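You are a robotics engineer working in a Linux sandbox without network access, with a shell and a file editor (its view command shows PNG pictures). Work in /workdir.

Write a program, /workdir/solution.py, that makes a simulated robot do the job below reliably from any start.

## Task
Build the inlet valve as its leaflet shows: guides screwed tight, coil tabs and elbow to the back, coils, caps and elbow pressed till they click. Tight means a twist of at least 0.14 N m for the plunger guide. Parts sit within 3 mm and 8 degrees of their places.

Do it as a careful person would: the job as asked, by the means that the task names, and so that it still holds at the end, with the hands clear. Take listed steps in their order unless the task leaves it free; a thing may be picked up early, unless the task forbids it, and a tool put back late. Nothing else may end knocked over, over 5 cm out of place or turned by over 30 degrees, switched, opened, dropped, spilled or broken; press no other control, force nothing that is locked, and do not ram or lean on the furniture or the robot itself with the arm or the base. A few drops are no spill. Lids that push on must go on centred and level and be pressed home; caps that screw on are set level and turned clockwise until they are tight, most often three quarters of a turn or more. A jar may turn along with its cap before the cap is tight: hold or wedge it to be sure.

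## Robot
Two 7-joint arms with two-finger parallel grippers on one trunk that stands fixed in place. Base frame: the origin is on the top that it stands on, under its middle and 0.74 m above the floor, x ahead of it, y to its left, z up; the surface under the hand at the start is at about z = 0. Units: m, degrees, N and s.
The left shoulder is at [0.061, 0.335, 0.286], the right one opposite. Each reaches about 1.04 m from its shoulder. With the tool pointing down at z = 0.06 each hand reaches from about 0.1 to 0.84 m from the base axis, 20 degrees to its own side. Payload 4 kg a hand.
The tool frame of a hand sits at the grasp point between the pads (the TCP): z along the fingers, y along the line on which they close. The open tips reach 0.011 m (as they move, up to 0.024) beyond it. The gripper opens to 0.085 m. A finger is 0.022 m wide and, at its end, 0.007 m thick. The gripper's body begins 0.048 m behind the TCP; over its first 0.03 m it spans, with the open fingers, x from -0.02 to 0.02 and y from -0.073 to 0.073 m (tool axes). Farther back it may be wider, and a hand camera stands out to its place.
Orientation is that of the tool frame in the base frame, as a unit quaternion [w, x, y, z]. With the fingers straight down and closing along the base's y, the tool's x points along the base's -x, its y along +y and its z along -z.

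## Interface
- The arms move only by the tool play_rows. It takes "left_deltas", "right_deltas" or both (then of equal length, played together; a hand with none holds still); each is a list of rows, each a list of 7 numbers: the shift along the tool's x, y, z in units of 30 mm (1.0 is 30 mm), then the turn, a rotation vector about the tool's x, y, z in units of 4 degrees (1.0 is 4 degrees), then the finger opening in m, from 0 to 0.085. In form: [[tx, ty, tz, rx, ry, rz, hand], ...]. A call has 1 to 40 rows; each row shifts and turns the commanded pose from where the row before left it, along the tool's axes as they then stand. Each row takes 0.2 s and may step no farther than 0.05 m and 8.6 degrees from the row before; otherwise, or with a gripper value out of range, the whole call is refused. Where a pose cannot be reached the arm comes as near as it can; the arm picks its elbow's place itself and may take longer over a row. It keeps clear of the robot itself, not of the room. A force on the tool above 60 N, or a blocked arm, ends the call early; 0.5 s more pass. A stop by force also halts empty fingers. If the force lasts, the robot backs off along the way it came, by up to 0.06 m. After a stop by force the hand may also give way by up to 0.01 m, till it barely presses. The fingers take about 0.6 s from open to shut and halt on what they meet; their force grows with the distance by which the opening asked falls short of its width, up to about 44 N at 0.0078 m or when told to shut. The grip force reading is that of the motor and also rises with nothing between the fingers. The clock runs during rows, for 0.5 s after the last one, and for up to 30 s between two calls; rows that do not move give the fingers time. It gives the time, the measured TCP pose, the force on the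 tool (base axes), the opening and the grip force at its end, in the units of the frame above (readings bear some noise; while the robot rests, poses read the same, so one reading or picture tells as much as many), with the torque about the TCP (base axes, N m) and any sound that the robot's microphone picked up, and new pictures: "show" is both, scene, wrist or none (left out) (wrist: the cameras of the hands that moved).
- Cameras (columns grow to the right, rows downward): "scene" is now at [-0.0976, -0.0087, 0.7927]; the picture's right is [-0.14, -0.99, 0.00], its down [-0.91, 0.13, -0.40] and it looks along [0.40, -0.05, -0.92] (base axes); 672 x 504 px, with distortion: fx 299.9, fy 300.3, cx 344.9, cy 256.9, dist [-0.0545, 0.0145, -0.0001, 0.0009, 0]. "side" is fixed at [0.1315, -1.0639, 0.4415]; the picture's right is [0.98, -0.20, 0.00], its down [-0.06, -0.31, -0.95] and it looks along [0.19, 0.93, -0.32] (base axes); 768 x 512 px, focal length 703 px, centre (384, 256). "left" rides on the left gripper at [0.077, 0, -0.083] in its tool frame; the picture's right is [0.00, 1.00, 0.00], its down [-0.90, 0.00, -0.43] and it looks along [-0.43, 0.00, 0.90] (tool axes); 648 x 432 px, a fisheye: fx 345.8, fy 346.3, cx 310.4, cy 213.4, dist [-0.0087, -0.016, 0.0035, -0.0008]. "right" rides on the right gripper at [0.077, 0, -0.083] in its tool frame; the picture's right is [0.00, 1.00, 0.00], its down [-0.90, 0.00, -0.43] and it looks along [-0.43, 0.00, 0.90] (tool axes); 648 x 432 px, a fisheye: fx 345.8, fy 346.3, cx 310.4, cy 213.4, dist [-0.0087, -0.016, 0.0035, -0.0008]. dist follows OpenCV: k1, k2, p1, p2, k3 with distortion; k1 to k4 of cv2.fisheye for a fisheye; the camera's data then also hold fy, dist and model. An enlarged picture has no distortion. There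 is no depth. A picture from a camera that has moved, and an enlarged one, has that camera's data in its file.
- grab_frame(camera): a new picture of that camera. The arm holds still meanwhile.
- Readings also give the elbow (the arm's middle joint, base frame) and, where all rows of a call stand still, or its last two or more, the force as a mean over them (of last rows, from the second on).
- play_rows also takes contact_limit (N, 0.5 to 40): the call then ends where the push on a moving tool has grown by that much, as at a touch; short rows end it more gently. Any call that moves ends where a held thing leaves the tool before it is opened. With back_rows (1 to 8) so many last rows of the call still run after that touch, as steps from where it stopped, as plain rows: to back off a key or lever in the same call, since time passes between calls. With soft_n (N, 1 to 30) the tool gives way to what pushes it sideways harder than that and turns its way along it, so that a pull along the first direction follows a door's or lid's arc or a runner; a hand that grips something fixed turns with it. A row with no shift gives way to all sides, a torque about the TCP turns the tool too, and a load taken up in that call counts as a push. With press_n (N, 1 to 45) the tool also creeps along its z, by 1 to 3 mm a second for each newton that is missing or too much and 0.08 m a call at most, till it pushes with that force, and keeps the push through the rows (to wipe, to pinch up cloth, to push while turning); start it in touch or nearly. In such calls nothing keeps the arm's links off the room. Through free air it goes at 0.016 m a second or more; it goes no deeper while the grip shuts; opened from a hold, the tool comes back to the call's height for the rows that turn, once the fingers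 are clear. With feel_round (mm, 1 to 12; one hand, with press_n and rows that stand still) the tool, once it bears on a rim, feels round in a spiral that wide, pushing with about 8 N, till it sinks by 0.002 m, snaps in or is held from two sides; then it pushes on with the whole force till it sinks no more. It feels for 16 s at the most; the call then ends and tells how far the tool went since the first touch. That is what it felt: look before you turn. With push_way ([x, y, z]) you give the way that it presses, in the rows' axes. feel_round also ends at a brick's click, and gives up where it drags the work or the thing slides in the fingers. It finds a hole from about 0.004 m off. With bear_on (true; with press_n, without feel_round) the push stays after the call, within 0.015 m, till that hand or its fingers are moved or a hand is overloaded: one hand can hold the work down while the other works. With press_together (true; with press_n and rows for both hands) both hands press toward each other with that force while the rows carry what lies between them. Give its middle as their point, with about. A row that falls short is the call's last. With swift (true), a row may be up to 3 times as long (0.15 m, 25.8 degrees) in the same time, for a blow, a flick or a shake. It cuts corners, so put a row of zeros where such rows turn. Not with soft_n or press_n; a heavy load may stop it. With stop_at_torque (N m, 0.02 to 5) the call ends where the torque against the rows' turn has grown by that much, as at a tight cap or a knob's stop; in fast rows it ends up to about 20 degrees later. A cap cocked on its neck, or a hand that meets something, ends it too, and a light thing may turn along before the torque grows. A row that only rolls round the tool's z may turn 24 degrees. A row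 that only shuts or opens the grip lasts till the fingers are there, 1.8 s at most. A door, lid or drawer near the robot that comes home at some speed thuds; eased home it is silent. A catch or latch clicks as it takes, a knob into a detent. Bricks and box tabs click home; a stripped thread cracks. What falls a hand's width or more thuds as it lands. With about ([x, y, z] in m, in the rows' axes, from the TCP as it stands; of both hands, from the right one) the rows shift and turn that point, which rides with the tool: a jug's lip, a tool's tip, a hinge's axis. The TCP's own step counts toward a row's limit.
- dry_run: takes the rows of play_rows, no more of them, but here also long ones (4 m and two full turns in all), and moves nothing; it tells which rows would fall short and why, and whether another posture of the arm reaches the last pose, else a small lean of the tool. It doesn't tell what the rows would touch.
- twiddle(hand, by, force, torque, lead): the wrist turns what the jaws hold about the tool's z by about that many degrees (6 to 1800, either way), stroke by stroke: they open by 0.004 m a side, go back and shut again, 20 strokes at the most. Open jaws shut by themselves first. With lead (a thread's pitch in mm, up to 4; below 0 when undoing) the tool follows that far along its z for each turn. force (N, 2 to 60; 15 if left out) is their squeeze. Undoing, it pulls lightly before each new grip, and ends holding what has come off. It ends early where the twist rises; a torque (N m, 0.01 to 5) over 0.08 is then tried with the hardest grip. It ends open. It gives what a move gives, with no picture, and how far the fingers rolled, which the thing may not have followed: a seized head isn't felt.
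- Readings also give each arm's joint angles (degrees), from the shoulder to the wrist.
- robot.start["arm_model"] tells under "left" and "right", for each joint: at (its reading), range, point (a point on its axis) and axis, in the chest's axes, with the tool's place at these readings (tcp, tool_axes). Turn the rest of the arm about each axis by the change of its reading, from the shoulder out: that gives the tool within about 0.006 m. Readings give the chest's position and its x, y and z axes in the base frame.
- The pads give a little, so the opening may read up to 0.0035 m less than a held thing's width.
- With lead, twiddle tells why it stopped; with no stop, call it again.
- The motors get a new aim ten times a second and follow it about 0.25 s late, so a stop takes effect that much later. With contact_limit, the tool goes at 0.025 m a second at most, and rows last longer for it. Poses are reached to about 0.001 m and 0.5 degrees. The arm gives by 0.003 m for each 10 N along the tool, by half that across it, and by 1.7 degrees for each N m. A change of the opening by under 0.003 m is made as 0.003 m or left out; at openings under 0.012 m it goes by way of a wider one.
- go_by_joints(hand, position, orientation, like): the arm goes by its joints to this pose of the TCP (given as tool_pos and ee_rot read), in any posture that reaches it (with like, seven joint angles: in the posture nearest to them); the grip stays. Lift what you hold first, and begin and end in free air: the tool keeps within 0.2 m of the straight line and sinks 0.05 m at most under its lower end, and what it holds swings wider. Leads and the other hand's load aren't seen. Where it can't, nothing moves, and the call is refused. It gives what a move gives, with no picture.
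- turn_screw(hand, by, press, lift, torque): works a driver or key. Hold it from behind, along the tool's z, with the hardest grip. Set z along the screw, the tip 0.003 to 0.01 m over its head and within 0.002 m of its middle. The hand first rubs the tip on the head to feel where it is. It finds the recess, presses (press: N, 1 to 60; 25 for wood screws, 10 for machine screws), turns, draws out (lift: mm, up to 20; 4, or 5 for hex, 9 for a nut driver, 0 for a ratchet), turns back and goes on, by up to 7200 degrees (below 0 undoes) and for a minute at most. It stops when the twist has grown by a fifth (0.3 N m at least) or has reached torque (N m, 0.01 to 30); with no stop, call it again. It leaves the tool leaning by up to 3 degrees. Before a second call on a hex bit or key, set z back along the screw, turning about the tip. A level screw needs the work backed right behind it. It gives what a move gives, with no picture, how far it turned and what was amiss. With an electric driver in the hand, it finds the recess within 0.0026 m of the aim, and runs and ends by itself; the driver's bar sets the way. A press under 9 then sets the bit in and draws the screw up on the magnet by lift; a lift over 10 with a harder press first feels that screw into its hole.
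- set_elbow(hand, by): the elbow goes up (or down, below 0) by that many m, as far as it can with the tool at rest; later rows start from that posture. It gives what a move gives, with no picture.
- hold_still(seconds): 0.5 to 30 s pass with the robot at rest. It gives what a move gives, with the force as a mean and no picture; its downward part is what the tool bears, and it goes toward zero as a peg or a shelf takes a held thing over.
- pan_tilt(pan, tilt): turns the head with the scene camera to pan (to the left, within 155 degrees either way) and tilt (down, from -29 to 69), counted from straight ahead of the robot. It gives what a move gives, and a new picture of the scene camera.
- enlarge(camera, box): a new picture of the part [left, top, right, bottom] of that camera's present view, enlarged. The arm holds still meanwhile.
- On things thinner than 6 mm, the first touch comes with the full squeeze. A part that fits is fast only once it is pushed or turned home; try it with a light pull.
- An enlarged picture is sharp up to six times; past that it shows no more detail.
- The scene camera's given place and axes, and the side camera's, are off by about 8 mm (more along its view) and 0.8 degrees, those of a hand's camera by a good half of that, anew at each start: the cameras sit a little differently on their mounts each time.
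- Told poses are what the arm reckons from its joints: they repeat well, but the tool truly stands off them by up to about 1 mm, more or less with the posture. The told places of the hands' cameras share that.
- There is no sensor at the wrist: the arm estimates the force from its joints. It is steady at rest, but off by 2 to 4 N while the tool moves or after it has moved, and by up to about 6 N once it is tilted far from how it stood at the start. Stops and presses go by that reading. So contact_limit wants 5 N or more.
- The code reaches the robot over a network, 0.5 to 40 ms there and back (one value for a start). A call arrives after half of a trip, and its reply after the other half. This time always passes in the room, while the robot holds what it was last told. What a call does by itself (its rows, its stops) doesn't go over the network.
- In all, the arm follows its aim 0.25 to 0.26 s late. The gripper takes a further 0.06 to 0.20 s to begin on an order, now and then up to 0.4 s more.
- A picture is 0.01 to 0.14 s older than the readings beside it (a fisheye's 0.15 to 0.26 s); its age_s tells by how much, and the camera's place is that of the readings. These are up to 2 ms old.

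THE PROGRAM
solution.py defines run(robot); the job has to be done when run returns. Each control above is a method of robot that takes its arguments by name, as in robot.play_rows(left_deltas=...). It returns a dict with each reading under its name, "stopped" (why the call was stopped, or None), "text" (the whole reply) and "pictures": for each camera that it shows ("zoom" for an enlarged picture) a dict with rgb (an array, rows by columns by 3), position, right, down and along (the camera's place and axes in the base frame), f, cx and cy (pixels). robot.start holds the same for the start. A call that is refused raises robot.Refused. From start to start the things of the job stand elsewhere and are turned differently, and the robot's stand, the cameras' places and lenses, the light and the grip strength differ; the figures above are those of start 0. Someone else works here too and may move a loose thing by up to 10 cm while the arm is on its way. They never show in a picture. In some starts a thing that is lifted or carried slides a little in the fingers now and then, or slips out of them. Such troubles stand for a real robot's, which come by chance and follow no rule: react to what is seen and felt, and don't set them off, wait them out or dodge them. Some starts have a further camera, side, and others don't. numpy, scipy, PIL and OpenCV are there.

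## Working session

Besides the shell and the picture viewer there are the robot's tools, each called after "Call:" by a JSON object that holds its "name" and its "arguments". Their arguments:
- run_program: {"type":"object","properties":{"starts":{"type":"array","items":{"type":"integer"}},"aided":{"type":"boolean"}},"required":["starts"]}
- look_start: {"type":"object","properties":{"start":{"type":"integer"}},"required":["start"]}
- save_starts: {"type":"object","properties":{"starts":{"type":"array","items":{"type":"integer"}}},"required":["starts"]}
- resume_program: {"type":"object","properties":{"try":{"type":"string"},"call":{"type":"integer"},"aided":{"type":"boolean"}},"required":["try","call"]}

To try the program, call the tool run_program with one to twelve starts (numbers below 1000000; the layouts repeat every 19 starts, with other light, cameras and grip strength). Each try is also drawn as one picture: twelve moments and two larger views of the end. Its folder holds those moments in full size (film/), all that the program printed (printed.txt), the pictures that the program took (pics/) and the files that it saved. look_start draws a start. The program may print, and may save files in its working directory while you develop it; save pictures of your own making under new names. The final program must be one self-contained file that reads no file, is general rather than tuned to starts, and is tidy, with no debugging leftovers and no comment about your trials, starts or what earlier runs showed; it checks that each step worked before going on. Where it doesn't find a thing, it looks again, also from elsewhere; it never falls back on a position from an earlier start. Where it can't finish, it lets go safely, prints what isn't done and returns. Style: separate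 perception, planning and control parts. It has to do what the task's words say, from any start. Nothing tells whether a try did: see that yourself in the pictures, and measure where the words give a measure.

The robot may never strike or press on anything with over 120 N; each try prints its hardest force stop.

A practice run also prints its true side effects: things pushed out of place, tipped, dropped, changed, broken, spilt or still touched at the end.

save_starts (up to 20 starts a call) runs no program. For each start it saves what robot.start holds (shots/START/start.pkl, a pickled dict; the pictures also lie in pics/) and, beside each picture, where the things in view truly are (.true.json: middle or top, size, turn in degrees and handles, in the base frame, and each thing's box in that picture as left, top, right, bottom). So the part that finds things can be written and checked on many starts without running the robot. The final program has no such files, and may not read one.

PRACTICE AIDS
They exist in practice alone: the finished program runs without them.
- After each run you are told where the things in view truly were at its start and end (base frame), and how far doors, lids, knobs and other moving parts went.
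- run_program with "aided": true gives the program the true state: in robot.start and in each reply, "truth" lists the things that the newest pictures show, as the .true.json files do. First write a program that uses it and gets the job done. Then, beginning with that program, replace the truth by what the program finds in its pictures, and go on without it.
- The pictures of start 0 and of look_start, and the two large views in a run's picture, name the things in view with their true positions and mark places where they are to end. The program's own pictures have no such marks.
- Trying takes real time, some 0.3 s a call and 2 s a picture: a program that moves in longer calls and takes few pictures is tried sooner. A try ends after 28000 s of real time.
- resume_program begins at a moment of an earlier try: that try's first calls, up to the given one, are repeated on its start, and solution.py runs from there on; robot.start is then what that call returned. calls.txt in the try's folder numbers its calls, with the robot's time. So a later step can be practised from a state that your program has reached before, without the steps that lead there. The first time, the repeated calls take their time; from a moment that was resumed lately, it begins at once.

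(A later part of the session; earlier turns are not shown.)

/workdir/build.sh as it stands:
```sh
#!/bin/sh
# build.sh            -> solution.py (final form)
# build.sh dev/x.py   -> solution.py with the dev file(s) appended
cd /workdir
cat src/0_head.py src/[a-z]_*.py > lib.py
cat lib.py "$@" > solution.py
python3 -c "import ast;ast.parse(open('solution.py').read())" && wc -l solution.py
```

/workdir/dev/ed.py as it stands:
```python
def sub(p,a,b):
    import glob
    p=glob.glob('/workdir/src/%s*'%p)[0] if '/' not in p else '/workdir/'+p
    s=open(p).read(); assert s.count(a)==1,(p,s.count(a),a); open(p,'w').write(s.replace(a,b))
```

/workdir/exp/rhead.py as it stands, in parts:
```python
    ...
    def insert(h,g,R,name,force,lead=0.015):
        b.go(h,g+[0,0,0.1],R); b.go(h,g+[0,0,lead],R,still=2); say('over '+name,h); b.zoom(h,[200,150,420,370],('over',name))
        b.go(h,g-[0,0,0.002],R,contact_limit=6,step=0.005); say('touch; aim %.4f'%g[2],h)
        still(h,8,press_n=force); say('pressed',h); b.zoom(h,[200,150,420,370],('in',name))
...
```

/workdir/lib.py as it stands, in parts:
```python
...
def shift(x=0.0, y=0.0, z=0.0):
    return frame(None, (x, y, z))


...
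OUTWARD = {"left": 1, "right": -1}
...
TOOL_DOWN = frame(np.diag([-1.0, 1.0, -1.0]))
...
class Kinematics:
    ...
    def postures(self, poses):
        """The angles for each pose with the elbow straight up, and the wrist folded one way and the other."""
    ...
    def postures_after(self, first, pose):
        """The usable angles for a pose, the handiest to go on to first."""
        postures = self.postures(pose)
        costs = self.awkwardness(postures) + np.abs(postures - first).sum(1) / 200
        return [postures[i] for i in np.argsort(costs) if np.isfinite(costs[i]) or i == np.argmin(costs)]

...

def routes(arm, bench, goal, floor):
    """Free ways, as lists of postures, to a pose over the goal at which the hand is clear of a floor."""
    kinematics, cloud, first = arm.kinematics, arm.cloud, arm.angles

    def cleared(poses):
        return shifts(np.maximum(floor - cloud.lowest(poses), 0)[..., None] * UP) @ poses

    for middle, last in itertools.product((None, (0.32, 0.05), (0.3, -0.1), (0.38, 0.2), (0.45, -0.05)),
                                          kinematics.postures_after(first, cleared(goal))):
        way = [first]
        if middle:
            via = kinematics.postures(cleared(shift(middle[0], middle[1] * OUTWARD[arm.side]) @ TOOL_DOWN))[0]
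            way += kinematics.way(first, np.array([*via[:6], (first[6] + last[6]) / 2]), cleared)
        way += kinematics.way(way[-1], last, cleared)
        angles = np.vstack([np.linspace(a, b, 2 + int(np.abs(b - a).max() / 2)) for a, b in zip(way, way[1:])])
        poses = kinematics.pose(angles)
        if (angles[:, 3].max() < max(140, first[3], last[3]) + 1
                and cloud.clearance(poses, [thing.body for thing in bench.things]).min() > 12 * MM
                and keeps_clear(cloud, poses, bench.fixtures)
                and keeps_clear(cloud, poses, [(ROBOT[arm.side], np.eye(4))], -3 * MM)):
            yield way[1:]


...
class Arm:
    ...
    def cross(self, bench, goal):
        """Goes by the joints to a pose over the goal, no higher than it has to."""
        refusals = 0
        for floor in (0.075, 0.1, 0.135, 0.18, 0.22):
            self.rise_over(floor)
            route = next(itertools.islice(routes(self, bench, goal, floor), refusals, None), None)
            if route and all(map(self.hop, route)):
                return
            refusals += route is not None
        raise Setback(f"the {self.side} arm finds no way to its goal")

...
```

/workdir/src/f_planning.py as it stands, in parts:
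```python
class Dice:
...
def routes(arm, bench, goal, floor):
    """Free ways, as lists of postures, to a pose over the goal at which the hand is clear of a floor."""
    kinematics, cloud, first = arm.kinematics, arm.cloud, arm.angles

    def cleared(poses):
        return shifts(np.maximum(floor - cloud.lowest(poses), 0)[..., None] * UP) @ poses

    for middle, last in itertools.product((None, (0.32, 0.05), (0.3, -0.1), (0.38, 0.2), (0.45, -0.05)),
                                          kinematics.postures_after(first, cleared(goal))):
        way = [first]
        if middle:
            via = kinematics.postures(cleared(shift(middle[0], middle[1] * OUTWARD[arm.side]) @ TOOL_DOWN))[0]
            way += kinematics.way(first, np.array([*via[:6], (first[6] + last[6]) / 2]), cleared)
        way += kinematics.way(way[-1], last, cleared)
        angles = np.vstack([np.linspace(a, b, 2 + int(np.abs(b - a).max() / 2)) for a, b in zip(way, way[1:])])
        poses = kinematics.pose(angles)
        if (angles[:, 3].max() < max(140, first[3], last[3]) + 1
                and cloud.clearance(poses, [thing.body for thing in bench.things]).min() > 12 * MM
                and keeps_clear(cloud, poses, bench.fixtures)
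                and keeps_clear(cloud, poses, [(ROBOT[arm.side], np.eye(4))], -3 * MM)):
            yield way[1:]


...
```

```bash
cd /workdir && python3 - <<'E'
import sys,re; sys.path.insert(0,'dev')
s=open('src/f_planning.py').read()
i=s.index('    for middle, last in itertools.product'); j=s.index('        angles = np.vstack([np.linspace')
s=s[:i]+'''    def stops(last):
        yield [last]
        middle = (first + last) / 2
        for x, y in ((0.32, 0.05), (0.3, -0.1), (0.38, 0.2), (0.42, -0.15)):
            upright = kinematics.postures(cleared(shift(x, y * OUTWARD[arm.side]) @ TOOL_DOWN))[0]
            yield [np.array([*upright[:6], middle[6]]), last]
        yield [np.array([middle[0] / 2, -20, 0, 120, *middle[4:]]), last]

    for chain in itertools.chain(*zip(*map(stops, kinematics.postures_after(first, cleared(goal))))):
        way = [first]
        for stop in chain:
            way += kinematics.way(way[-1], stop, cleared)
'''+s[j:]
open('src/f_planning.py','w').write(s)
E
sh build.sh dev/rec.py; python3 dev/t_route.py
```

```text
2515 solution.pyTraceback (most recent call last):
  File "/workdir/dev/t_route.py", line 18, in <module>
    w=next(routes(arm,bench,b,floor),None)
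  File "/workdir/lib.py", line 1510, in routes
    if (angles[:, 3].max() < max(140, first[3], last[3]) + 1
                                                ^^^^
NameError: name 'last' is not defined. Did you mean: 'list'?
```

```bash
cd /workdir && sed -i 's/max(140, first\[3\], last\[3\]) + 1/max(140, first[3], way[-1][3]) + 1/' src/f_planning.py && sh build.sh dev/rec.py; python3 dev/t_route.py
```

```text
2515 solution.py
fail [0.2013 0.1919 0.235 ] [ 0.2143 -0.1111  0.1118] [ 10.  26.   0. 126. 149. -84. -16.] [[-63.  58.  -0.  60. -12.  96. -18.]
 [-63.  58.  -0.  60. 168. -96. 162.]]
fail [ 0.1736 -0.1439  0.2473] [0.448  0.3014 0.1124] [-102.   44.   -0.   75.   42.   94.   49.] [[  -5.   26.   -0.  114.    2.   39.  -70.]
 [  -5.   26.   -0.  114. -178.  -39.  110.]]
2 [4. 6. 8.] [35.0671 42.4291 68.0043] [(0.075, 253), (0.1, 27), (0.135, 15), (0.18, 2)] 0.06686752160390218
fail [0.24   0.2167 0.2347] [ 0.2316 -0.3406  0.1051] [ 80.  26.   0.  93. -23.  41.  50.] [[  64.   52.    0.  134.  -36.   61. -176.]
 [  64.   52.    0.  134.  144.  -61.    4.]]
1 [ 4.  6. 10.] [35.413  40.3186 74.0297] [(0.075, 269), (0.135, 12), (0.1, 12), (0.18, 3), (0.22, 2)] 0.05886300007502238
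```

```bash
cd /workdir && python3 - <<'E'
import sys,re; sys.path.insert(0,'dev')
from ed import sub
sub('f_planning','''        yield [last]
        middle = (first + last) / 2
''','''        yield [last]
        if not roundabout:
            return
        middle = (first + last) / 2
''')
sub('f_planning','def routes(arm, bench, goal, floor):','def routes(arm, bench, goal, floor, roundabout):')
sub('g_','routes(self, bench, goal, floor), refusals','routes(self, bench, goal, floor, floor > 0.12), refusals')
sub('dev/t_route.py','routes(arm,bench,b,floor)','routes(arm,bench,b,floor,floor>.12)')
E
sh build.sh dev/rec.py; python3 dev/t_route.py | grep -v '^ \|fail'; cat lg.sh
```

```text
2517 solution.py
awk [-57.  63.  -0.  58. -36. 116. -33.]
2 [3. 6. 8.] [34.8501 39.3261 70.3695] [(0.075, 147), (0.135, 106), (0.1, 40), (0.18, 3), (0.22, 1)] 0.03208219846089681
1 [4. 6. 9.] [34.8706 39.093  63.9407] [(0.075, 155), (0.135, 93), (0.1, 45), (0.18, 3), (0.22, 2)] 0.02932265281677246
#!/bin/sh
# lg.sh run from to [width] : compact log (valve tracking lines only when they fail)
f=$(ls -d runs/$1)/log.txt
sed -n "$2,$3p" $f | grep -v "  valve v\[[0-9]*\] \[" | sed -e "s/^ *[0-9.]* *[0-9]* *//; s/play_rows //; s/{'contact_limit': 7}/low/; s/  */ /g; s/\[ /[/g; s/ \]/]/g; s/stopped in row [0-9]* ([a-z]* hand): //; s/'//g; s/the force on the tool changed.*//; s/ tilt 0 hd -*0//g; s/\([0-9]\)\. /\1 /g" | cut -c1-${4:-150}
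```

Call:
{"name": "run_program", "arguments": {"starts": [76,79,83,84,87,88], "aided": true}}

```text
start 76: the program ran to its end; ended at 1903 s after 1021 calls; force stops 0; side effects: none; picture: runs/026_start76/film.png
truly, at the start (base frame, m): valve diaphragm middle [0.273, 0.237, 0.019], turned -95.0 degrees; steel plunger middle [0.16, -0.281, 0.015], turned 48.0 degrees; filter screen middle [0.308, 0.066, 0.021], turned -56.0 degrees; valve diaphragm middle [0.362, -0.375, 0.019], turned 84.0 degrees; steel plunger middle [0.329, 0.266, 0.026], turned -127.0 degrees; filter screen middle [0.308, -0.409, 0.021], turned -177.0 degrees; plunger guide middle [0.119, 0.158, 0.014], turned 165.0 degrees; red coil middle [0.22, -0.393, 0.027], turned 109.0 degrees; red dust cap middle [0.254, 0.081, 0.028], turned 127.0 degrees; plunger guide middle [0.261, -0.227, 0.025], turned -69.0 degrees; blue coil middle [0.328, 0.209, 0.027], turned 95.0 degrees; blue dust cap middle [0.374, -0.148, 0.028], turned -80.0 degrees; outlet elbow middle [0.404, -0.092, 0.02], turned 104.0 degrees; valve leaflet middle [0.62, -0.374, 0.133], turned -89.0 degrees; valve job board middle [0.341, -0.08, 0.017], turned -90.0 degrees; valve body middle [0.271, -0.08, 0.034], turned -90.0 degrees
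truly, at the end (base frame, m): valve diaphragm middle [0.287, -0.114, 0.059], turned -97.0 degrees; steel plunger middle [0.286, -0.114, 0.073], turned 48.0 degrees; filter screen middle [0.239, -0.046, 0.055], turned -55.0 degrees; valve diaphragm middle [0.287, -0.046, 0.059], turned 83.0 degrees; steel plunger middle [0.287, -0.046, 0.073], turned -98.0 degrees; filter screen middle [0.239, -0.114, 0.055], turned 154.0 degrees; plunger guide middle [0.287, -0.114, 0.078], turned -118.0 degrees; red coil middle [0.296, -0.046, 0.086], turned -91.0 degrees; red dust cap middle [0.239, -0.046, 0.052], turned 127.0 degrees; plunger guide middle [0.287, -0.046, 0.078], turned 134.0 degrees; blue coil middle [0.295, -0.114, 0.086], turned -88.0 degrees; blue dust cap middle [0.239, -0.114, 0.052], turned -80.0 degrees; outlet elbow middle [0.331, -0.08, 0.052], turned -87.0 degrees
The valve is built.

start 79: the program ran to its end; ended at 1768 s after 976 calls; force stops 0; side effects: pressed on wallx+ with the arm or base; picture: runs/026_start79/film.png
truly, at the start (base frame, m): valve diaphragm middle [0.165, -0.065, 0.008], turned -124.0 degrees; steel plunger middle [0.264, -0.269, 0.026], turned -109.0 degrees; filter screen middle [0.387, 0.05, 0.021], turned -52.0 degrees; valve diaphragm middle [0.346, -0.249, 0.019], turned 145.0 degrees; steel plunger middle [0.394, 0.108, 0.026], turned 83.0 degrees; filter screen middle [0.403, -0.058, 0.021], turned -140.0 degrees; plunger guide middle [0.154, 0.23, 0.014], turned 50.0 degrees; red coil middle [0.282, -0.116, 0.027], turned 171.0 degrees; red dust cap middle [0.13, 0.117, 0.017], turned -56.0 degrees; plunger guide middle [0.114, -0.16, 0.014], turned -139.0 degrees; blue coil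 middle [0.293, 0.33, 0.027], turned -164.0 degrees; blue dust cap middle [0.352, -0.115, 0.028], turned -96.0 degrees; outlet elbow middle [0.367, 0.279, 0.02], turned -60.0 degrees; valve leaflet middle [0.611, -0.25, 0.133], turned -90.0 degrees; valve job board middle [0.341, 0.02, 0.017], turned -90.0 degrees; valve body middle [0.271, 0.02, 0.034], turned -90.0 degrees
truly, at the end (base frame, m): valve diaphragm middle [0.287, -0.015, 0.059], turned -118.0 degrees; steel plunger middle [0.286, -0.015, 0.073], turned -109.0 degrees; filter screen middle [0.239, 0.054, 0.055], turned -53.0 degrees; valve diaphragm middle [0.287, 0.054, 0.059], turned 145.0 degrees; steel plunger middle [0.287, 0.054, 0.073], turned 84.0 degrees; filter screen middle [0.239, -0.014, 0.055], turned -141.0 degrees; plunger guide middle [0.287, -0.014, 0.078], turned -102.0 degrees; red coil middle [0.296, 0.054, 0.086], turned -89.0 degrees; red dust cap middle [0.239, 0.054, 0.052], turned -56.0 degrees; plunger guide middle [0.287, 0.054, 0.078], turned -6.0 degrees; blue coil middle [0.295, -0.015, 0.086], turned -92.0 degrees; blue dust cap middle [0.239, -0.014, 0.052], turned -98.0 degrees; outlet elbow middle [0.331, 0.02, 0.052], turned -90.0 degrees
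Setback: the hand met something on its way down to the elbow.
Setback: the hand met something on its way down to the elbow.
Setback: the hand met something on its way down to the elbow.
The valve is built.

start 83: the program ran to its end; ended at 1831 s after 1005 calls; force stops 0; side effects: none; picture: runs/026_start83/film.png
truly, at the start (base frame, m): valve diaphragm middle [0.13, -0.019, 0.008], turned -164.0 degrees; steel plunger middle [0.222, -0.263, 0.026], turned -127.0 degrees; filter screen middle [0.407, -0.013, 0.021], turned -130.0 degrees; valve diaphragm middle [0.372, -0.312, 0.019], turned 13.0 degrees; steel plunger middle [0.462, 0.063, 0.026], turned -178.0 degrees; filter screen middle [0.335, -0.221, 0.021], turned -47.0 degrees; plunger guide middle [0.142, 0.199, 0.014], turned -152.0 degrees; red coil middle [0.152, -0.342, 0.016], turned -139.0 degrees; red dust cap middle [0.185, 0.253, 0.028], turned -115.0 degrees; plunger guide middle [0.138, -0.16, 0.014], turned -109.0 degrees; blue coil middle [0.386, 0.165, 0.027], turned 41.0 degrees; blue dust cap middle [0.287, -0.396, 0.028], turned 113.0 degrees; outlet elbow middle [0.376, -0.071, 0.02], turned -106.0 degrees; valve leaflet middle [0.621, -0.342, 0.133], turned -91.0 degrees; valve job board middle [0.341, -0.08, 0.017], turned -90.0 degrees; valve body middle [0.271, -0.08, 0.034], turned -90.0 degrees
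truly, at the end (base frame, m): valve diaphragm middle [0.287, -0.114, 0.059], turned -164.0 degrees; steel plunger middle [0.287, -0.114, 0.073], turned -128.0 degrees; filter screen middle [0.239, -0.046, 0.055], turned -129.0 degrees; valve diaphragm middle [0.288, -0.047, 0.059], turned 12.0 degrees; steel plunger middle [0.288, -0.047, 0.073], turned -180.0 degrees; filter screen middle [0.24, -0.114, 0.055], turned -47.0 degrees; plunger guide middle [0.287, -0.114, 0.078], turned 165.0 degrees; red coil middle [0.296, -0.046, 0.086], turned -90.0 degrees; red dust cap middle [0.239, -0.046, 0.052], turned -130.0 degrees; plunger guide middle [0.287, -0.046, 0.078], turned 124.0 degrees; blue coil middle [0.296, -0.114, 0.086], turned -90.0 degrees; blue dust cap middle [0.239, -0.114, 0.052], turned 114.0 degrees; outlet elbow middle [0.331, -0.08, 0.052], turned -89.0 degrees
The valve is built.

start 84: the program ran to its end; ended at 1968 s after 1063 calls; force stops 0; side effects: none; picture: runs/026_start84/film.png
truly, at the start (base frame, m): valve diaphragm middle [0.165, 0.018, 0.008], turned 85.0 degrees; steel plunger middle [0.242, 0.151, 0.026], turned -154.0 degrees; filter screen middle [0.379, 0.18, 0.021], turned 97.0 degrees; valve diaphragm middle [0.305, -0.319, 0.019], turned -45.0 degrees; steel plunger middle [0.375, 0.289, 0.026], turned -75.0 degrees; filter screen middle [0.385, -0.225, 0.021], turned 177.0 degrees; plunger guide middle [0.183, 0.133, 0.018], turned 87.0 degrees; red coil middle [0.197, -0.36, 0.027], turned 44.0 degrees; red dust cap middle [0.149, 0.273, 0.017], turned -166.0 degrees; plunger guide middle [0.255, -0.273, 0.025], turned 112.0 degrees; blue coil middle [0.38, -0.048, 0.027], turned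 -83.0 degrees; blue dust cap middle [0.381, -0.287, 0.028], turned 69.0 degrees; outlet elbow middle [0.358, 0.013, 0.02], turned -105.0 degrees; valve leaflet middle [0.611, -0.3, 0.133], turned -90.0 degrees; valve job board middle [0.341, -0.03, 0.017], turned -90.0 degrees; valve body middle [0.271, -0.03, 0.034], turned -90.0 degrees
truly, at the end (base frame, m): valve diaphragm middle [0.288, -0.065, 0.059], turned 86.0 degrees; steel plunger middle [0.288, -0.065, 0.073], turned -153.0 degrees; filter screen middle [0.239, -0.065, 0.056], turned 97.0 degrees; valve diaphragm middle [0.287, 0.004, 0.059], turned -45.0 degrees; steel plunger middle [0.287, 0.004, 0.073], turned -74.0 degrees; filter screen middle [0.24, 0.004, 0.055], turned 177.0 degrees; plunger guide middle [0.287, 0.004, 0.078], turned 16.0 degrees; red coil middle [0.296, 0.004, 0.086], turned -88.0 degrees; red dust cap middle [0.239, 0.004, 0.052], turned -166.0 degrees; plunger guide middle [0.287, -0.064, 0.078], turned 135.0 degrees; blue coil middle [0.296, -0.065, 0.086], turned -92.0 degrees; blue dust cap middle [0.239, -0.064, 0.052], turned 70.0 degrees; outlet elbow middle [0.331, -0.03, 0.052], turned -90.0 degrees
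Setback: the elbow (outlet) does not go in.
Setback: the guide did not come up.
Setback: the left arm finds no way to its goal.
The valve is built.

start 87: the program ran to its end; ended at 4425 s after 2530 calls; force stops 0; side effects: none; picture: runs/026_start87/film.png
truly, at the start (base frame, m): valve diaphragm middle [0.144, 0.312, 0.008], turned 26.0 degrees; steel plunger middle [0.265, 0.231, 0.026], turned -42.0 degrees; filter screen middle [0.401, 0.195, 0.021], turned 5.0 degrees; valve diaphragm middle [0.365, -0.115, 0.019], turned -77.0 degrees; steel plunger middle [0.349, 0.353, 0.026], turned -100.0 degrees; filter screen middle [0.3, -0.085, 0.021], turned -173.0 degrees; plunger guide middle [0.125, 0.07, 0.014], turned 158.0 degrees; red coil middle [0.275, -0.17, 0.027], turned 93.0 degrees; red dust cap middle [0.154, 0.383, 0.016], turned 91.0 degrees; plunger guide middle [0.141, -0.021, 0.014], turned -67.0 degrees; blue coil middle [0.438, 0.11, 0.027], turned -50.0 degrees; blue dust cap middle [0.351, -0.232, 0.028], turned 167.0 degrees; outlet elbow middle [0.412, 0.046, 0.02], turned -161.0 degrees; valve leaflet middle [0.621, -0.179, 0.133], turned -90.0 degrees; valve body middle [0.271, 0.07, 0.034], turned -90.0 degrees; valve job board middle [0.341, 0.07, 0.017], turned -90.0 degrees
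truly, at the end (base frame, m): valve diaphragm middle [0.288, 0.036, 0.059], turned 24.0 degrees; steel plunger middle [0.288, 0.104, 0.073], turned -42.0 degrees; filter screen middle [0.401, 0.195, 0.021], turned 5.0 degrees; valve diaphragm middle [0.288, 0.104, 0.059], turned -78.0 degrees; steel plunger middle [0.288, 0.036, 0.073], turned -100.0 degrees; filter screen middle [0.3, -0.085, 0.021], turned -173.0 degrees; plunger guide middle [0.287, 0.104, 0.078], turned -115.0 degrees; red coil middle [0.275, -0.17, 0.027], turned 93.0 degrees; red dust cap middle [0.154, 0.383, 0.016], turned 91.0 degrees; plunger guide middle [0.115, -0.587, 0.029], turned 167.0 degrees; blue coil middle [0.438, 0.11, 0.027], turned -50.0 degrees; blue dust cap middle [0.351, -0.232, 0.028], turned 167.0 degrees; outlet elbow middle [0.331, 0.07, 0.052], turned -90.0 degrees
Setback: the elbow cannot be made out in the fingers.
Setback: the hand met something on its way down to the guide.
Setback: no guide is to be seen.
Setback: no guide is to be seen.
Setback: no guide is to be seen.
Setback: no guide is to be seen.
Setback: no guide is to be seen.
Setback: no guide is to be seen.
Setback: no guide is to be seen.
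Giving up: too many setbacks.
Not done: guide (blue seat), red coil (red seat), blue coil (blue seat), screen (red inlet), screen (blue inlet), red cap (red inlet), blue cap (blue inlet)

start 88: the program ran to its end; ended at 1784 s after 973 calls; force stops 1, the hardest at 60 N; side effects: none; picture: runs/026_start88/film.png
truly, at the start (base frame, m): valve diaphragm middle [0.162, 0.03, 0.008], turned 114.0 degrees; steel plunger middle [0.185, -0.119, 0.026], turned 150.0 degrees; filter screen middle [0.369, 0.045, 0.021], turned 10.0 degrees; valve diaphragm middle [0.363, -0.157, 0.019], turned -68.0 degrees; steel plunger middle [0.356, 0.006, 0.026], turned -131.0 degrees; filter screen middle [0.389, -0.083, 0.021], turned 107.0 degrees; plunger guide middle [0.229, 0.205, 0.025], turned 135.0 degrees; red coil middle [0.288, -0.089, 0.027], turned -85.0 degrees; red dust cap middle [0.14, 0.267, 0.017], turned -27.0 degrees; plunger guide middle [0.108, -0.236, 0.014], turned -69.0 degrees; blue coil middle [0.381, 0.26, 0.027], turned -8.0 degrees; blue dust cap middle [0.366, -0.217, 0.028], turned -113.0 degrees; outlet elbow middle [0.407, 0.163, 0.02], turned -61.0 degrees; valve leaflet middle [0.617, -0.274, 0.133], turned -89.0 degrees; valve job board middle [0.341, 0.02, 0.017], turned -90.0 degrees; valve body middle [0.271, 0.02, 0.034], turned -90.0 degrees
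truly, at the end (base frame, m): valve diaphragm middle [0.287, 0.054, 0.059], turned 114.0 degrees; steel plunger middle [0.287, 0.054, 0.073], turned 151.0 degrees; filter screen middle [0.239, 0.055, 0.055], turned 9.0 degrees; valve diaphragm middle [0.287, -0.013, 0.059], turned -68.0 degrees; steel plunger middle [0.287, -0.013, 0.073], turned -130.0 degrees; filter screen middle [0.239, -0.014, 0.055], turned 108.0 degrees; plunger guide middle [0.287, -0.013, 0.078], turned -139.0 degrees; red coil middle [0.295, 0.055, 0.086], turned -90.0 degrees; red dust cap middle [0.239, 0.055, 0.052], turned -23.0 degrees; plunger guide middle [0.287, 0.055, 0.078], turned 58.0 degrees; blue coil middle [0.295, -0.013, 0.086], turned -90.0 degrees; blue dust cap middle [0.239, -0.013, 0.052], turned -114.0 degrees; outlet elbow middle [0.331, 0.02, 0.052], turned -91.0 degrees
Setback: the left arm finds no way to its goal.
The valve is built.
```

```bash
cd /workdir; grep -n "SETBACK\|SWIVEL\|HOPERR" runs/026*/log.txt | cut -c1-190 | head -70
```

```text
runs/026_start76/log.txt:2:  64.9    4   HOPERR left [11. -0. 11.  0. -0.  0.  1.] [  35.    1.   -0.  100.   -1.   76. -117.]
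runs/026_start76/log.txt:3:  67.5    4   HOPERR left [25. -1. 25.  1.  1.  0. -0.] [   5.   -1.   -0.   89.   -0.   88. -108.]
runs/026_start76/log.txt:4:  70.6    4   HOPERR left [39. -1. 39.  1.  1. -0. -0.] [ -25.    0.    0.   75.   -0.  100. -100.]
runs/026_start76/log.txt:5:  72.8    4   HOPERR right [-20.   0. -19.  -0.  -0.  -0.   0.] [-0. -1. -0. 94.  0. 84. 75.]
runs/026_start76/log.txt:6:  75.4    4   HOPERR right [-10.   0. -11.  -0.   1.  -0.  -1.] [ 24.   2.  -0. 109.   1.  67.  50.]
runs/026_start76/log.txt:26: 245.8   34   HOPERR right [12. -0. 12.  0. -0. -0.  0.] [  4.   0.   0.  97.  11.  73. 107.]
runs/026_start76/log.txt:27: 248.3   34   HOPERR right [27. -1. 26.  1.  0.  0. -0.] [-25.   0.   0.  75.   0. 100. 100.]
runs/026_start76/log.txt:58: 360.0   40   HOPERR left [-13.   0. -13.  -0.   0.   0.  -0.] [ 42.   2.  -0. 123.   9.  63.  18.]
runs/026_start76/log.txt:62: 411.6   48   HOPERR left [18. -0. 18.  1.  0. -0.  0.] [-25.   0.   0.  75.  -0. 100. 100.]
runs/026_start76/log.txt:179: 913.3   84   SWIVEL right twiddle [ 94.  38. -63. 120.  44.  51. 175.] [ 50.1 -67.1 615. ]
runs/026_start76/log.txt:241:1224.3   95   SWIVEL right twiddle [ 93.  36. -71. 129.  48.  49. 175.] [ 57.  -77.9 623.1]
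runs/026_start76/log.txt:245:1250.5   95   SWIVEL right play_rows [ 74.  17. -38. 126.  16.  42.  90.] [ 102.2 -209.1  686.8]
runs/026_start76/log.txt:246:1251.9   95   SWIVEL right play_rows [ 74.  17. -38. 126.  16.  42.  90.] [ 102.2 -209.1  686.8]
runs/026_start76/log.txt:455:1899.6  157   HOPERR right [17. -0. 17.  0. -0.  0.  0.] [ 9. -0. -0. 95.  8. 85. 45.]
runs/026_start76/log.txt:456:1902.5  157   HOPERR right [33. -1. 33.  1.  0.  0. -0.] [-25.   0.   0.  75.   0. 100.  45.]
runs/026_start79/log.txt:9: 136.9   26   HOPERR right [19. -0. 19.  0.  0.  0.  0.] [ -25.    0.    0.   75.   -0.  100. -100.]
runs/026_start79/log.txt:23: 198.0   27   SWIVEL left play_rows [ 69.  61. -37. 132. -66.  21. 173.] [187.1 674.1 492. ]
runs/026_start79/log.txt:26: 198.0   27 !!! SETBACK the hand met something on its way down to the elbow call 109
runs/026_start79/log.txt:27: 199.7   27   SWIVEL left play_rows [ 72.  49. -43. 132. -54.  27. 152.] [150.1 631.9 565. ]
runs/026_start79/log.txt:33: 241.6   29   SWIVEL left play_rows [ 68.  62. -35. 131. -67.  23. 175.] [195.  674.  487.1]
runs/026_start79/log.txt:36: 241.6   29 !!! SETBACK the hand met something on its way down to the elbow call 134
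runs/026_start79/log.txt:37: 243.4   29   SWIVEL left play_rows [ 71.  50. -42. 132. -55.  28. 154.] [156.9 634.9 559.2]
runs/026_start79/log.txt:43: 271.4   30   SWIVEL left play_rows [ 68.  58. -35. 132. -68.  25. 173.] [184.9 664.  508.8]
runs/026_start79/log.txt:44: 272.3   30   SWIVEL left play_rows [ 69.  59. -36. 132. -66.  24. 172.] [181.2 667.8 506.2]
runs/026_start79/log.txt:45: 274.9   30   SWIVEL left play_rows [ 69.  61. -38. 132. -66.  21. 173.] [184.9 673.1 496. ]
runs/026_start79/log.txt:48: 274.9   30 !!! SETBACK the hand met something on its way down to the elbow call 154
runs/026_start79/log.txt:49: 276.6   30   SWIVEL left play_rows [ 72.  48. -43. 132. -54.  27. 152.] [148.2 628.9 568. ]
runs/026_start79/log.txt:58: 316.3   32   SWIVEL left play_rows [ 65.  54. -36. 133. -66.  22. 166.] [195.2 638.8 537. ]
runs/026_start79/log.txt:59: 317.4   33   SWIVEL left play_rows [ 66.  46. -37. 133. -59.  27. 154.] [175.  606.  582.2]
runs/026_start79/log.txt:206: 841.2   61   SWIVEL left twiddle [ -4.  49. -73. 119.  56.  58. 173.] [371. 317. 569.]
runs/026_start79/log.txt:208: 865.4   61   SWIVEL left twiddle [-18.  33. -44. 119.  34.  42.  77.] [274.  266.9 642. ]
runs/026_start79/log.txt:210: 866.6   61   SWIVEL left play_rows [-18.  33. -44. 119.  34.  42.  77.] [274.9 266.9 642.1]
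runs/026_start79/log.txt:212: 867.9   61   SWIVEL left play_rows [-14.  29. -49. 116.  29.  48.  82.] [253.2 287.9 657.9]
runs/026_start79/log.txt:213: 869.4   61   SWIVEL left play_rows [-14.  29. -49. 116.  29.  48.  82.] [253.1 288.1 657. ]
runs/026_start79/log.txt:215: 870.3   61   SWIVEL left play_rows [-13.  27. -50. 114.  27.  51.  84.] [243.9 295.9 663. ]
runs/026_start79/log.txt:245: 995.3   67   HOPERR left [11. -0. 11.  0. -0.  0.  0.] [-25.   0.   0.  75.  -0. 100. -27.]
runs/026_start79/log.txt:265:1104.3   69   SWIVEL right twiddle [ 95.  40. -61. 115.  44.  53. 175.] [ 47. -57. 606.]
runs/026_start79/log.txt:474:1768.1  131   HOPERR right [10. -0. 10.  0.  0. -0. -0.] [-25.   0.   0.  75.  -0. 100.  37.]
runs/026_start83/log.txt:1:   6.7    1   HOPERR right [12. -0. 12.  0. -0.  0.  0.] [ -25.    0.   -0.   75.   -0.  100. -100.]
runs/026_start83/log.txt:3:  68.9    4   HOPERR left [20. -1. 20.  1.  0. -0.  0.] [ -25.    0.    0.   75.   -0.  100. -100.]
runs/026_start83/log.txt:5: 114.7   20   HOPERR right [-12.   0. -12.  -0.   0.   0.  -0.] [ 40.   2.   0. 131.   4.  64.  71.]
runs/026_start83/log.txt:25: 238.7   35   HOPERR right [15. -0. 14.  0.  0.  0.  0.] [-25.  -0.   0.  75.  -0. 100.  85.]
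runs/026_start83/log.txt:58: 379.2   41   HOPERR left [18. -0. 18.  0.  0.  0.  0.] [ -25.    0.    0.   75.   -0.  100. -100.]
runs/026_start83/log.txt:119: 528.2   51   HOPERR right [20. -0. 20.  0.  0.  0.  0.] [-25.  -0.   0.  75.  -0. 100.   9.]
runs/026_start83/log.txt:171: 752.7   58   SWIVEL left twiddle [-21.  50. -64. 104.  53.  61. 165.] [363.9 225.  558.1]
runs/026_start83/log.txt:173: 777.1   58   SWIVEL left twiddle [-32.  40. -42. 104.  34.  49.  83.] [290. 197. 612.]
runs/026_start83/log.txt:175: 778.2   58   SWIVEL left play_rows [-32.  40. -42. 104.  34.  49.  83.] [290. 197. 612.]
runs/026_start83/log.txt:177: 779.6   58   SWIVEL left play_rows [-30.  36. -45. 101.  30.  55.  86.] [277.1 215.1 627. ]
runs/026_start83/log.txt:178: 780.8   58   SWIVEL left play_rows [-30.  36. -45. 101.  30.  55.  86.] [277.1 215.1 627. ]
runs/026_start83/log.txt:180: 781.8   58   SWIVEL left play_rows [-29.  35. -46. 100.  29.  57.  87.] [271.2 222.3 632.9]
runs/026_start83/log.txt:199: 850.9   64   HOPERR left [10. -0. 10.  0. -0. -0.  0.] [-25.   0.   0.  75.  -0. 100.  11.]
runs/026_start83/log.txt:241:1062.9   70   SWIVEL right twiddle [ 94.  36. -72. 129.  48.  49. 175.] [ 53.9 -75.9 622. ]
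runs/026_start83/log.txt:245:1089.3   70   SWIVEL right play_rows [ 75.  17. -39. 125.  15.  42.  92.] [  98.8 -205.9  686. ]
runs/026_start83/log.txt:246:1090.6   71   SWIVEL right play_rows [ 75.  17. -39. 125.  16.  42.  92.] [ 100.  -205.9  685.9]
runs/026_start83/log.txt:275:1178.9   76   HOPERR right [14. -0. 14.  0.  0. -0.  0.] [-25.  -0.   0.  75.  -0. 100.  13.]
runs/026_start83/log.txt:435:1671.8  119   HOPERR right [12. -0. 12.  0.  0. -0.  0.] [-25.  -0.   0.  75.  -0. 100. -38.]
runs/026_start83/log.txt:484:1827.8  140   HOPERR left [14. -1. 14.  1. -0. -0.  0.] [ 13.   1.  -0.  94.   9.  76. 109.]
runs/026_start83/log.txt:485:1830.8  140   HOPERR left [33. -1. 32.  1.  1. -0. -1.] [-25.   0.   0.  75.  -0. 100. 100.]
runs/026_start84/log.txt:1:   6.3    1   HOPERR right [11. -0. 11.  0.  0. -0. -0.] [ -25.    0.   -0.   75.   -0.  100. -100.]
runs/026_start84/log.txt:3:  38.6    4   HOPERR left [-12.   1. -12.  -0.  -0.   0.   0.] [  61.   -2.   -0.  117.   -1.   64. -136.]
runs/026_start84/log.txt:4:  43.5    4   HOPERR left [22. -1. 22.  1.  0. -0.  0.] [ -25.    0.    0.   75.   -0.  100. -100.]
runs/026_start84/log.txt:23: 186.2   29   HOPERR right [15. -0. 15.  0.  0.  0.  0.] [-25.   0.   0.  75.  -0. 100. 100.]
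runs/026_start84/log.txt:25: 207.9   29   SWIVEL left play_rows [ -37.   66.   51.  134. -106.  102.  175.] [371.  104.  455.9]
runs/026_start84/log.txt:26: 207.9   29   SWIVEL left enlarge [ -37.   66.   51.  134. -106.  102.  175.] [371.  104.  455.9]
runs/026_start84/log.txt:28: 208.9   29   SWIVEL left play_rows [ -37.   66.   51.  134. -107.  102.  175.] [372.  104.1 454. ]
runs/026_start84/log.txt:29: 209.8   29   SWIVEL left play_rows [ -37.   66.   51.  134. -106.  102.  175.] [373.1 104.9 455.2]
runs/026_start84/log.txt:30: 210.8   29   SWIVEL left play_rows [ -37.   66.   51.  134. -106.  102.  175.] [371.1 103.  455.9]
runs/026_start84/log.txt:31: 213.1   29   SWIVEL left play_rows [ -39.   72.   52.  133. -111.  107.  176.] [378.1  83.  408.9]
runs/026_start84/log.txt:34: 214.7   29   SWIVEL left play_rows [ -39.   72.   52.  133. -111.  107.  175.] [378.1  83.  408.9]
runs/026_start84/log.txt:36: 215.8   29   SWIVEL left play_rows [ -38.   66.   52.  134. -107.  103.  175.] [370.   97.9 450. ]
```

```bash
cd /workdir && sed -i 's/| grep -v "  valve v/| grep -v HOPERR | grep -v "  valve v/' lg.sh && ./lg.sh 026_start79 14 66 170; echo; ./lg.sh 026_start84 20 90 170
```

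```text
grip 32.2 -> 41.0 g 42.9 F [0.1 0.4 0.6] Tz 0.12
load v[22] [-0.8 0.5 -0.6] 1 0.63 true-it [-0.3 -0.2 1.1] tilt 87/89
#88 l low [417.3 310.1 38.] F [1.1 -0.4 0.4] Tz 0.02 w 41.0 g 43.5 STOP 
lower [-0.2 0.3 -2.9 -0.1 -0 0.2]
grip 57.2 -> 57.2 g 0.0 F [1.5 -0.2 -0.1] Tz 0.02
study v[23, 24] elbow@[422.6 301.6 20.1] tilt 90 hd 30 sup 0.65 sh 0.57
plan left final True lean 55/35 open 57.2/57.2 cost 3.1 goal [319.2 21.3 36.] grip [11.6 -15.2 36.2] TRUE [422 301 20.] tilt 90 yaw 171.0
grip 57.2 -> 57.2 g 0.1 F [0.7 0.6 -0.7] Tz -0.16
hoverfit v[25] [-0.3 0.2 0.] 0.71 was 0.65
SWIVEL left [69 61 -37 132 -66 21 173.] [187.1 674.1 492.]
#109 l low [414.4 319.4 44.9] F [0 0.4 -0.2] Tz 0.16 w 57.2 g 0.1 STOP the arm was blocked (upper arm on someth 
lower [7.7 -2 -5.6 0.1 -1.5 1.3]
!!! SETBACK the hand met something on its way down to the elbow call 109
SWIVEL left [72 49 -43 132 -54 27 152.] [150.1 631.9 565.]
=== DO elbow (outlet) attempt 1 call 110 MB 290
study v[26, 27] elbow@[423 301.7 20.] tilt 90 hd 30 sup 0.60 sh 0.41
plan left final True lean 55/35 open 57.2/57.2 cost 4.2 goal [319.2 21.3 36.] grip [11.6 -15.2 36.2] TRUE [422 301 20.] tilt 90 yaw 171.0
grip 57.2 -> 57.2 g 0.0 F [-0.2 0 0.4] Tz 0.17
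hoverfit v[28] [-1.1 -0.6 0.] 0.72 was 0.6
SWIVEL left [68 62 -35 131 -67 23 175.] [195 674 487.1]
#134 l low [413.3 315.1 41.] F [0.1 0.5 0.2] Tz 0.14 w 57.2 g 0.0 STOP the arm was blocked (upper arm on someth 
lower [6.4 0.8 -1.1 -0.1 -1 1.6]
!!! SETBACK the hand met something on its way down to the elbow call 134
SWIVEL left [71 50 -42 132 -55 28 154.] [156.9 634.9 559.2]
=== DO elbow (outlet) attempt 2 call 135 MB 290
study v[29, 30] elbow@[422.5 302 20.2] tilt 90 hd 30 sup 0.64 sh 0.58
plan left final True lean 55/35 open 57.2/57.2 cost 4.9 goal [319.2 21.3 36.] grip [11.6 -15.2 36.2] TRUE [422 301 20.] tilt 90 yaw 171.0
grip 57.2 -> 57.2 g 0.1 F [2.1 -1.8 -0.9] Tz -0.05
hoverfit v[31] [-0.3 -0 0.] 0.72 was 0.64
SWIVEL left [68 58 -35 132 -68 25 173.] [184.9 664 508.8]
SWIVEL left [69 59 -36 132 -66 24 172.] [181.2 667.8 506.2]
SWIVEL left [69 61 -38 132 -66 21 173.] [184.9 673.1 496.]
#154 l low [415 319.8 48.2] F [-0.8 -0.6 0.7] Tz 0.25 w 57.2 g 0.0 STOP the arm was blocked (upper arm on someth 
lower [10.3 -2.9 -7.3 -0.1 -1.7 1.8]
!!! SETBACK the hand met something on its way down to the elbow call 154
SWIVEL left [72 48 -43 132 -54 27 152.] [148.2 628.9 568.]
=== DO elbow (outlet) attempt 3 call 155 MB 290
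study v[32, 33] elbow@[422.6 302 20.] tilt 89 hd 30 sup 0.64 sh 0.48
plan left final True lean 49/40 open 57.2/51.2 cost 5.4 goal [319.2 21.3 36.] grip [11.6 -16.8 35.6] TRUE [422 301 20.] tilt 90 yaw 171.0
grip 57.2 -> 57.2 g 0.1 F [1.4 0 -1.4] Tz 0.08
hoverfit v[34] [-0.1 0.2 0.] 0.71 was 0.64
#175 l low [414.1 318.2 37.7] F [0.4 0 0.7] Tz 0.3 w 57.2 g 0.1 
lower [0.8 -0.6 -0.2 0.2 -0.1 0.1]
grip 32.2 -> 41.0 g 35.8 F [0.3 -0.1 0.9] Tz 0.32
SWIVEL left [65 54 -36 133 -66 22 166.] [195.2 638.8 537.]
SWIVEL left [66 46 -37 133 -59 27 154.] [175 606 582.2]
load v[35] [0.6 -0.5 0.4] 0 0.63 true-it [0.1 0.5 0.1] tilt 1/0
#188 l low [330.6 2.9 76.8] F [0.9 0 -3.2] Tz 0.07 w 41.0 g 35.7 STOP 
lower [-4.4 -0.2 -5.5 -0.1 0.2 0.]
load v[36] [0.1 -0.2 0.1] 0 0.64 true-it [0 0.2 -0.3] tilt 1/0
misfit [0.4 5.7] [0.5 0.2]

grip 57.2 -> 56.8 g 0.0 F [-1.2 1.1 1.9] Tz 0.09
study v[23, 24] elbow@[421.5 51.3 21.2] tilt 92 hd 10 sup 0.39 sh 0.56
plan left final True lean 57/35 open 57.2/57.2 cost 4.0 goal [320.2 -27.9 36.] grip [11.6 -15.2 36.2] TRUE [421 50 20.] tilt 90 yaw -176.0
grip 57.2 -> 57.2 g 0.1 F [0.6 1 -0.3] Tz 0.11
SWIVEL left [-37 66 51 134 -106 102 175.] [371 104 455.9]
SWIVEL left enlarge [-37 66 51 134 -106 102 175.] [371 104 455.9]
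hoverfit v[25] [-0.4 -0.5 0.] 0.72 was 0.39
SWIVEL left [-37 66 51 134 -107 102 175.] [372 104.1 454.]
SWIVEL left [-37 66 51 134 -106 102 175.] [373.1 104.9 455.2]
SWIVEL left [-37 66 51 134 -106 102 175.] [371.1 103 455.9]
SWIVEL left [-39 72 52 133 -111 107 176.] [378.1 83 408.9]
#115 l low [417.1 69.9 35.4] F [1.1 -1.6 1.7] Tz 0.0 w 57.2 g 0.0 
lower [-0.2 0.1 0.4 0.3 -0.1 -0.1]
SWIVEL left [-39 72 52 133 -111 107 175.] [378.1 83 408.9]
grip 32.2 -> 41.6 g 53.6 F [-0.4 -1.2 1.5] Tz 0.07
SWIVEL left [-38 66 52 134 -107 103 175.] [370 97.9 450.]
SWIVEL left [-40 59 56 135 -102 101 171.] [345.9 104 496.]
SWIVEL left [-41 56 59 135 -100 100 168.] [329 106.1 518.9]
SWIVEL left [-43 49 62 135 -96 97 163.] [300 115.1 557.]
load v[26] [-0.4 -0.1 -0.2] 0 0.43 true-it [-2.4 0.1 4.] tilt 4/0
load v[27] [-0.1 0.1 -0.1] 0 0.48 true-it [-3.3 0.1 4.2] tilt 4/0
#133 l low [331.2 -45.7 84.] F [-1.5 0.4 1.3] Tz 0.36 w 41.3 g 52.1 STOP 
lower [-8.1 -0.1 -11.9 -0.1 -0.4 -0.]
#134 l {press_n: 9, feel_round: 3} [330.7 -52.2 79.] F [-3 0.9 2.2] Tz -0.08 w 41.3 g 52.8 STOP it sank and bears again, or is held from 
load v[28] [-0 -0.2 -0.] 0 0.49 true-it [-2.6 0.1 3.6] tilt 6/2
misfit [5.3 9.] [2 -0.1]
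load v[29] [-0 0.1 -0.] 0 0.46 true-it [-2.3 -0.1 4.1] tilt 4/1
#142 l low [331.2 -45.7 83.9] F [-0.5 -1.6 2.4] Tz 0.29 w 41.3 g 52.0 STOP 
lower [-8.2 -0.3 -11.8 0.2 -0.3 0.]
#143 l {press_n: 9, feel_round: 3} [330.5 -50.4 80.4] F [0.6 1.3 2.] Tz 0.4 w 41.3 g 52.5 STOP it sank and bears again, or is held from 
load v[30] [0.1 -0 0.1] 0 0.46 true-it [-2.7 0.8 3.2] tilt 3/1
misfit [4.6 9.6] [0.6 0.2]
load v[31] [-0.4 -0.1 -0.2] 0 0.48 true-it [-3 0.8 3.6] tilt 3/0
#148 l low [331.2 -45.9 83.8] F [-0.3 0 1.7] Tz 0.25 w 41.3 g 52.8 STOP 
lower [-8.5 -0.3 -11.9 -0 -0.3 0.3]
#149 l {press_n: 9, feel_round: 3} [330.4 -49.9 80.] F [-4.4 1.2 2.] Tz -0.06 w 41.3 g 52.4 STOP it sank and bears again, or is held from 
load v[32] [0.5 0.2 0.4] 1 0.48 true-it [-2.4 0.1 3.2] tilt 2/1
misfit [3.8 8.7] [1.5 -2.5]
!!! SETBACK the elbow (outlet) does not go in call 151
#158 l low [422.6 -130 55.2] F [-0.9 0.3 1.5] Tz 0.18 w 41.3 g 53.1 STOP 
lower [-0.1 0.2 -20.2 0 0 -0.]
grip 57.2 -> 56.8 g 0.1 F [-0.5 -0.1 0.6] Tz 0.18
=== DO elbow (outlet) attempt 1 call 160 MB 287
seated v[33, 34] None TRUE [413 -146 20.] tilt 90 yaw 171.0
stock wanting {}
study v[37, 38] elbow@[412.7 -146.6 20.9] tilt 90 hd 143 sup 0.43 sh 0.53
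plan left final True lean 45/45 open 57.2/51.2 cost 5.5 goal [319.7 -30.1 35.7] grip [11.6 -17.6 34.1] TRUE [413 -146 20.] tilt 90 yaw 171.0
grip 57.2 -> 56.8 g 0.1 F [-0.7 0.8 0.] Tz 0.22
hoverfit v[39] [1.2 -1.2 0.] 0.74 was 0.43
#190 l low [404.3 -162.1 38.] F [-2.6 1.4 -0.1] Tz -0.07 w 56.8 g 0.1 
lower [-0.5 0.2 0.3 -0.3 0.3 -0.2]
grip 32.2 -> 41.6 g 43.4 F [-4.6 0.2 1.6] Tz -0.23
load v[40] [0.6 -0.3 0.5] 0 0.58 true-it [-0.8 1.2 2.1] tilt 1/1
#203 l low [330.9 -48.3 79.7] F [-1.6 0.7 1.7] Tz 0.11 w 41.6 g 44.2 STOP 
lower [-7.1 -0.3 -7.6 0.2 0.2 -0.]
#204 l {press_n: 9, feel_round: 3} [331.9 -50.6 75.4] F [-5.1 3 9.3] Tz 0.3 w 41.3 g 43.4 
load v[41] [-0.2 -0 -0.2] 0 0.56 true-it [-1.2 1 1.7] tilt 4/2
misfit [1.7 5.7] [2.4 -1.1]
grip 51.2 -> 51.2 g 0.1 F [-1.2 1.9 1.7] Tz 0.22
```

```bash
cd /workdir && sed -n '44,100p' runs/026_start84/log.txt | grep -v "SWIVEL\|HOPERR" | cut -c13-260 | grep "valve\|feel\|misfit"; grep -n SETBACK runs/026_start8[478]/log.txt | cut -c1-150
```

```text
  #134 l play_rows {'press_n': 9, 'feel_round': 3} [330.7 -52.2  79. ] F [-3.   0.9  2.2] Tz -0.08 w 41.3 g 52.8 STOP stopped in row 4 (left hand): it sank and bears again, or is held from  
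  valve v[28] [ 0.4  0.4  0.1 -0.5] 0.47
  misfit [5.3 9. ] [ 2.  -0.1]
  valve v[29] [-0.5 -0.5 -0.1  0.5] 0.52
  #143 l play_rows {'press_n': 9, 'feel_round': 3} [330.5 -50.4  80.4] F [0.6 1.3 2. ] Tz 0.4 w 41.3 g 52.5 STOP stopped in row 4 (left hand): it sank and bears again, or is held from  
  valve v[30] [ 0.2  0.4  0.2 -0.5] 0.48
  misfit [4.6 9.6] [0.6 0.2]
  valve v[31] [-0.1 -0.5 -0.1  0.5] 0.53
  #149 l play_rows {'press_n': 9, 'feel_round': 3} [330.4 -49.9  80. ] F [-4.4  1.2  2. ] Tz -0.06 w 41.3 g 52.4 STOP stopped in row 4 (left hand): it sank and bears again, or is held from  
  valve v[32] [ 0.1  0.8  0.6 -1.1] 0.54
  misfit [3.8 8.7] [ 1.5 -2.5]
  valve v[33] [-0.1 -0.2  0.3  1. ] 0.59
  valve v[34] [ 0.3 -0.5 -0.3  1.2] 0.54
  valve v[40] [-0.3 -0.6 -0.4 -0.3] 0.54
  #204 l play_rows {'press_n': 9, 'feel_round': 3} [331.9 -50.6  75.4] F [-5.1  3.   9.3] Tz 0.3 w 41.3 g 43.4   
  valve v[41] [-0.2  0.1  0.5 -0. ] 0.59
  misfit [1.7 5.7] [ 2.4 -1.1]
  valve v[42] [ 0.2  0.2 -0.1  0.3] 0.55
  valve v[43] [ 0.7  0.7 -0.1  0.3] 0.54
  misfit [0.7 6. ] [3.  0.4]
  valve v[44] [ 0.   0.3  0.8 -0.4] 0.54
runs/026_start84/log.txt:66: 289.5   32 !!! SETBACK the elbow (outlet) does not go in call 151
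runs/026_start84/log.txt:247: 976.5   69 !!! SETBACK the guide did not come up call 518
runs/026_start84/log.txt:316:1289.0   84 !!! SETBACK the left arm finds no way to its goal call 665
runs/026_start87/log.txt:18: 157.8   26 !!! SETBACK the elbow cannot be made out in the fingers call 84
runs/026_start87/log.txt:225: 960.8   77 !!! SETBACK the hand met something on its way down to the guide call 532
runs/026_start87/log.txt:246:1419.3  138 !!! SETBACK no guide is to be seen call 800
runs/026_start87/log.txt:270:1866.2  204 !!! SETBACK no guide is to be seen call 1066
runs/026_start87/log.txt:294:2408.4  274 !!! SETBACK no guide is to be seen call 1368
runs/026_start87/log.txt:310:2762.2  319 !!! SETBACK the right arm finds no way to its goal call 1568
runs/026_start87/log.txt:322:2902.7  341 !!! SETBACK no guide is to be seen call 1653
runs/026_start87/log.txt:343:3328.0  404 !!! SETBACK no guide is to be seen call 1912
runs/026_start87/log.txt:371:3866.2  473 !!! SETBACK no guide is to be seen call 2215
runs/026_start87/log.txt:376:3939.2  488 !!! SETBACK no camera can be brought to look there call 2256
runs/026_start87/log.txt:398:4418.7  546 !!! SETBACK no guide is to be seen call 2527
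runs/026_start87/log.txt:399:4418.7  546 !!! SETBACK too many setbacks call 2527
runs/026_start88/log.txt:210: 888.7   80 !!! SETBACK the left arm finds no way to its goal call 477
```

```bash
cd /workdir && python3 dev/sv.py 026_start84 26 28 29 30 31 32 && cat dev/sv.py
```

```text
"""sv.py run i j k ... : montage of logged views with their fits -> pics/a.png"""
import sys; sys.path.insert(0,'dev')
from data import *
L=load(sys.argv[1]); ims=[]; idx=[int(a) for a in sys.argv[2:] if a.isdigit()]
for i in idx:
    l=L[i]; im=bgr(l['view'])
    if '-raw' not in sys.argv:
        for k,p in l['fits']: draw(im,l['view'],LOOSE_KINDS[k].model,p)
    if '-v' in sys.argv: draw(im,l['view'],valve_with(tuple(LEAFLET[k] for k in l['fitted'])).model,l['valve'],(255,0,255))
    cv2.putText(im,str(i),(4,24),0,.9,(0,255,0),2); ims.append(im)
n=min(len(ims),4 if len(ims)<13 else 6); mont(ims,'pics/a.png',n,min(648,1900//n))
```

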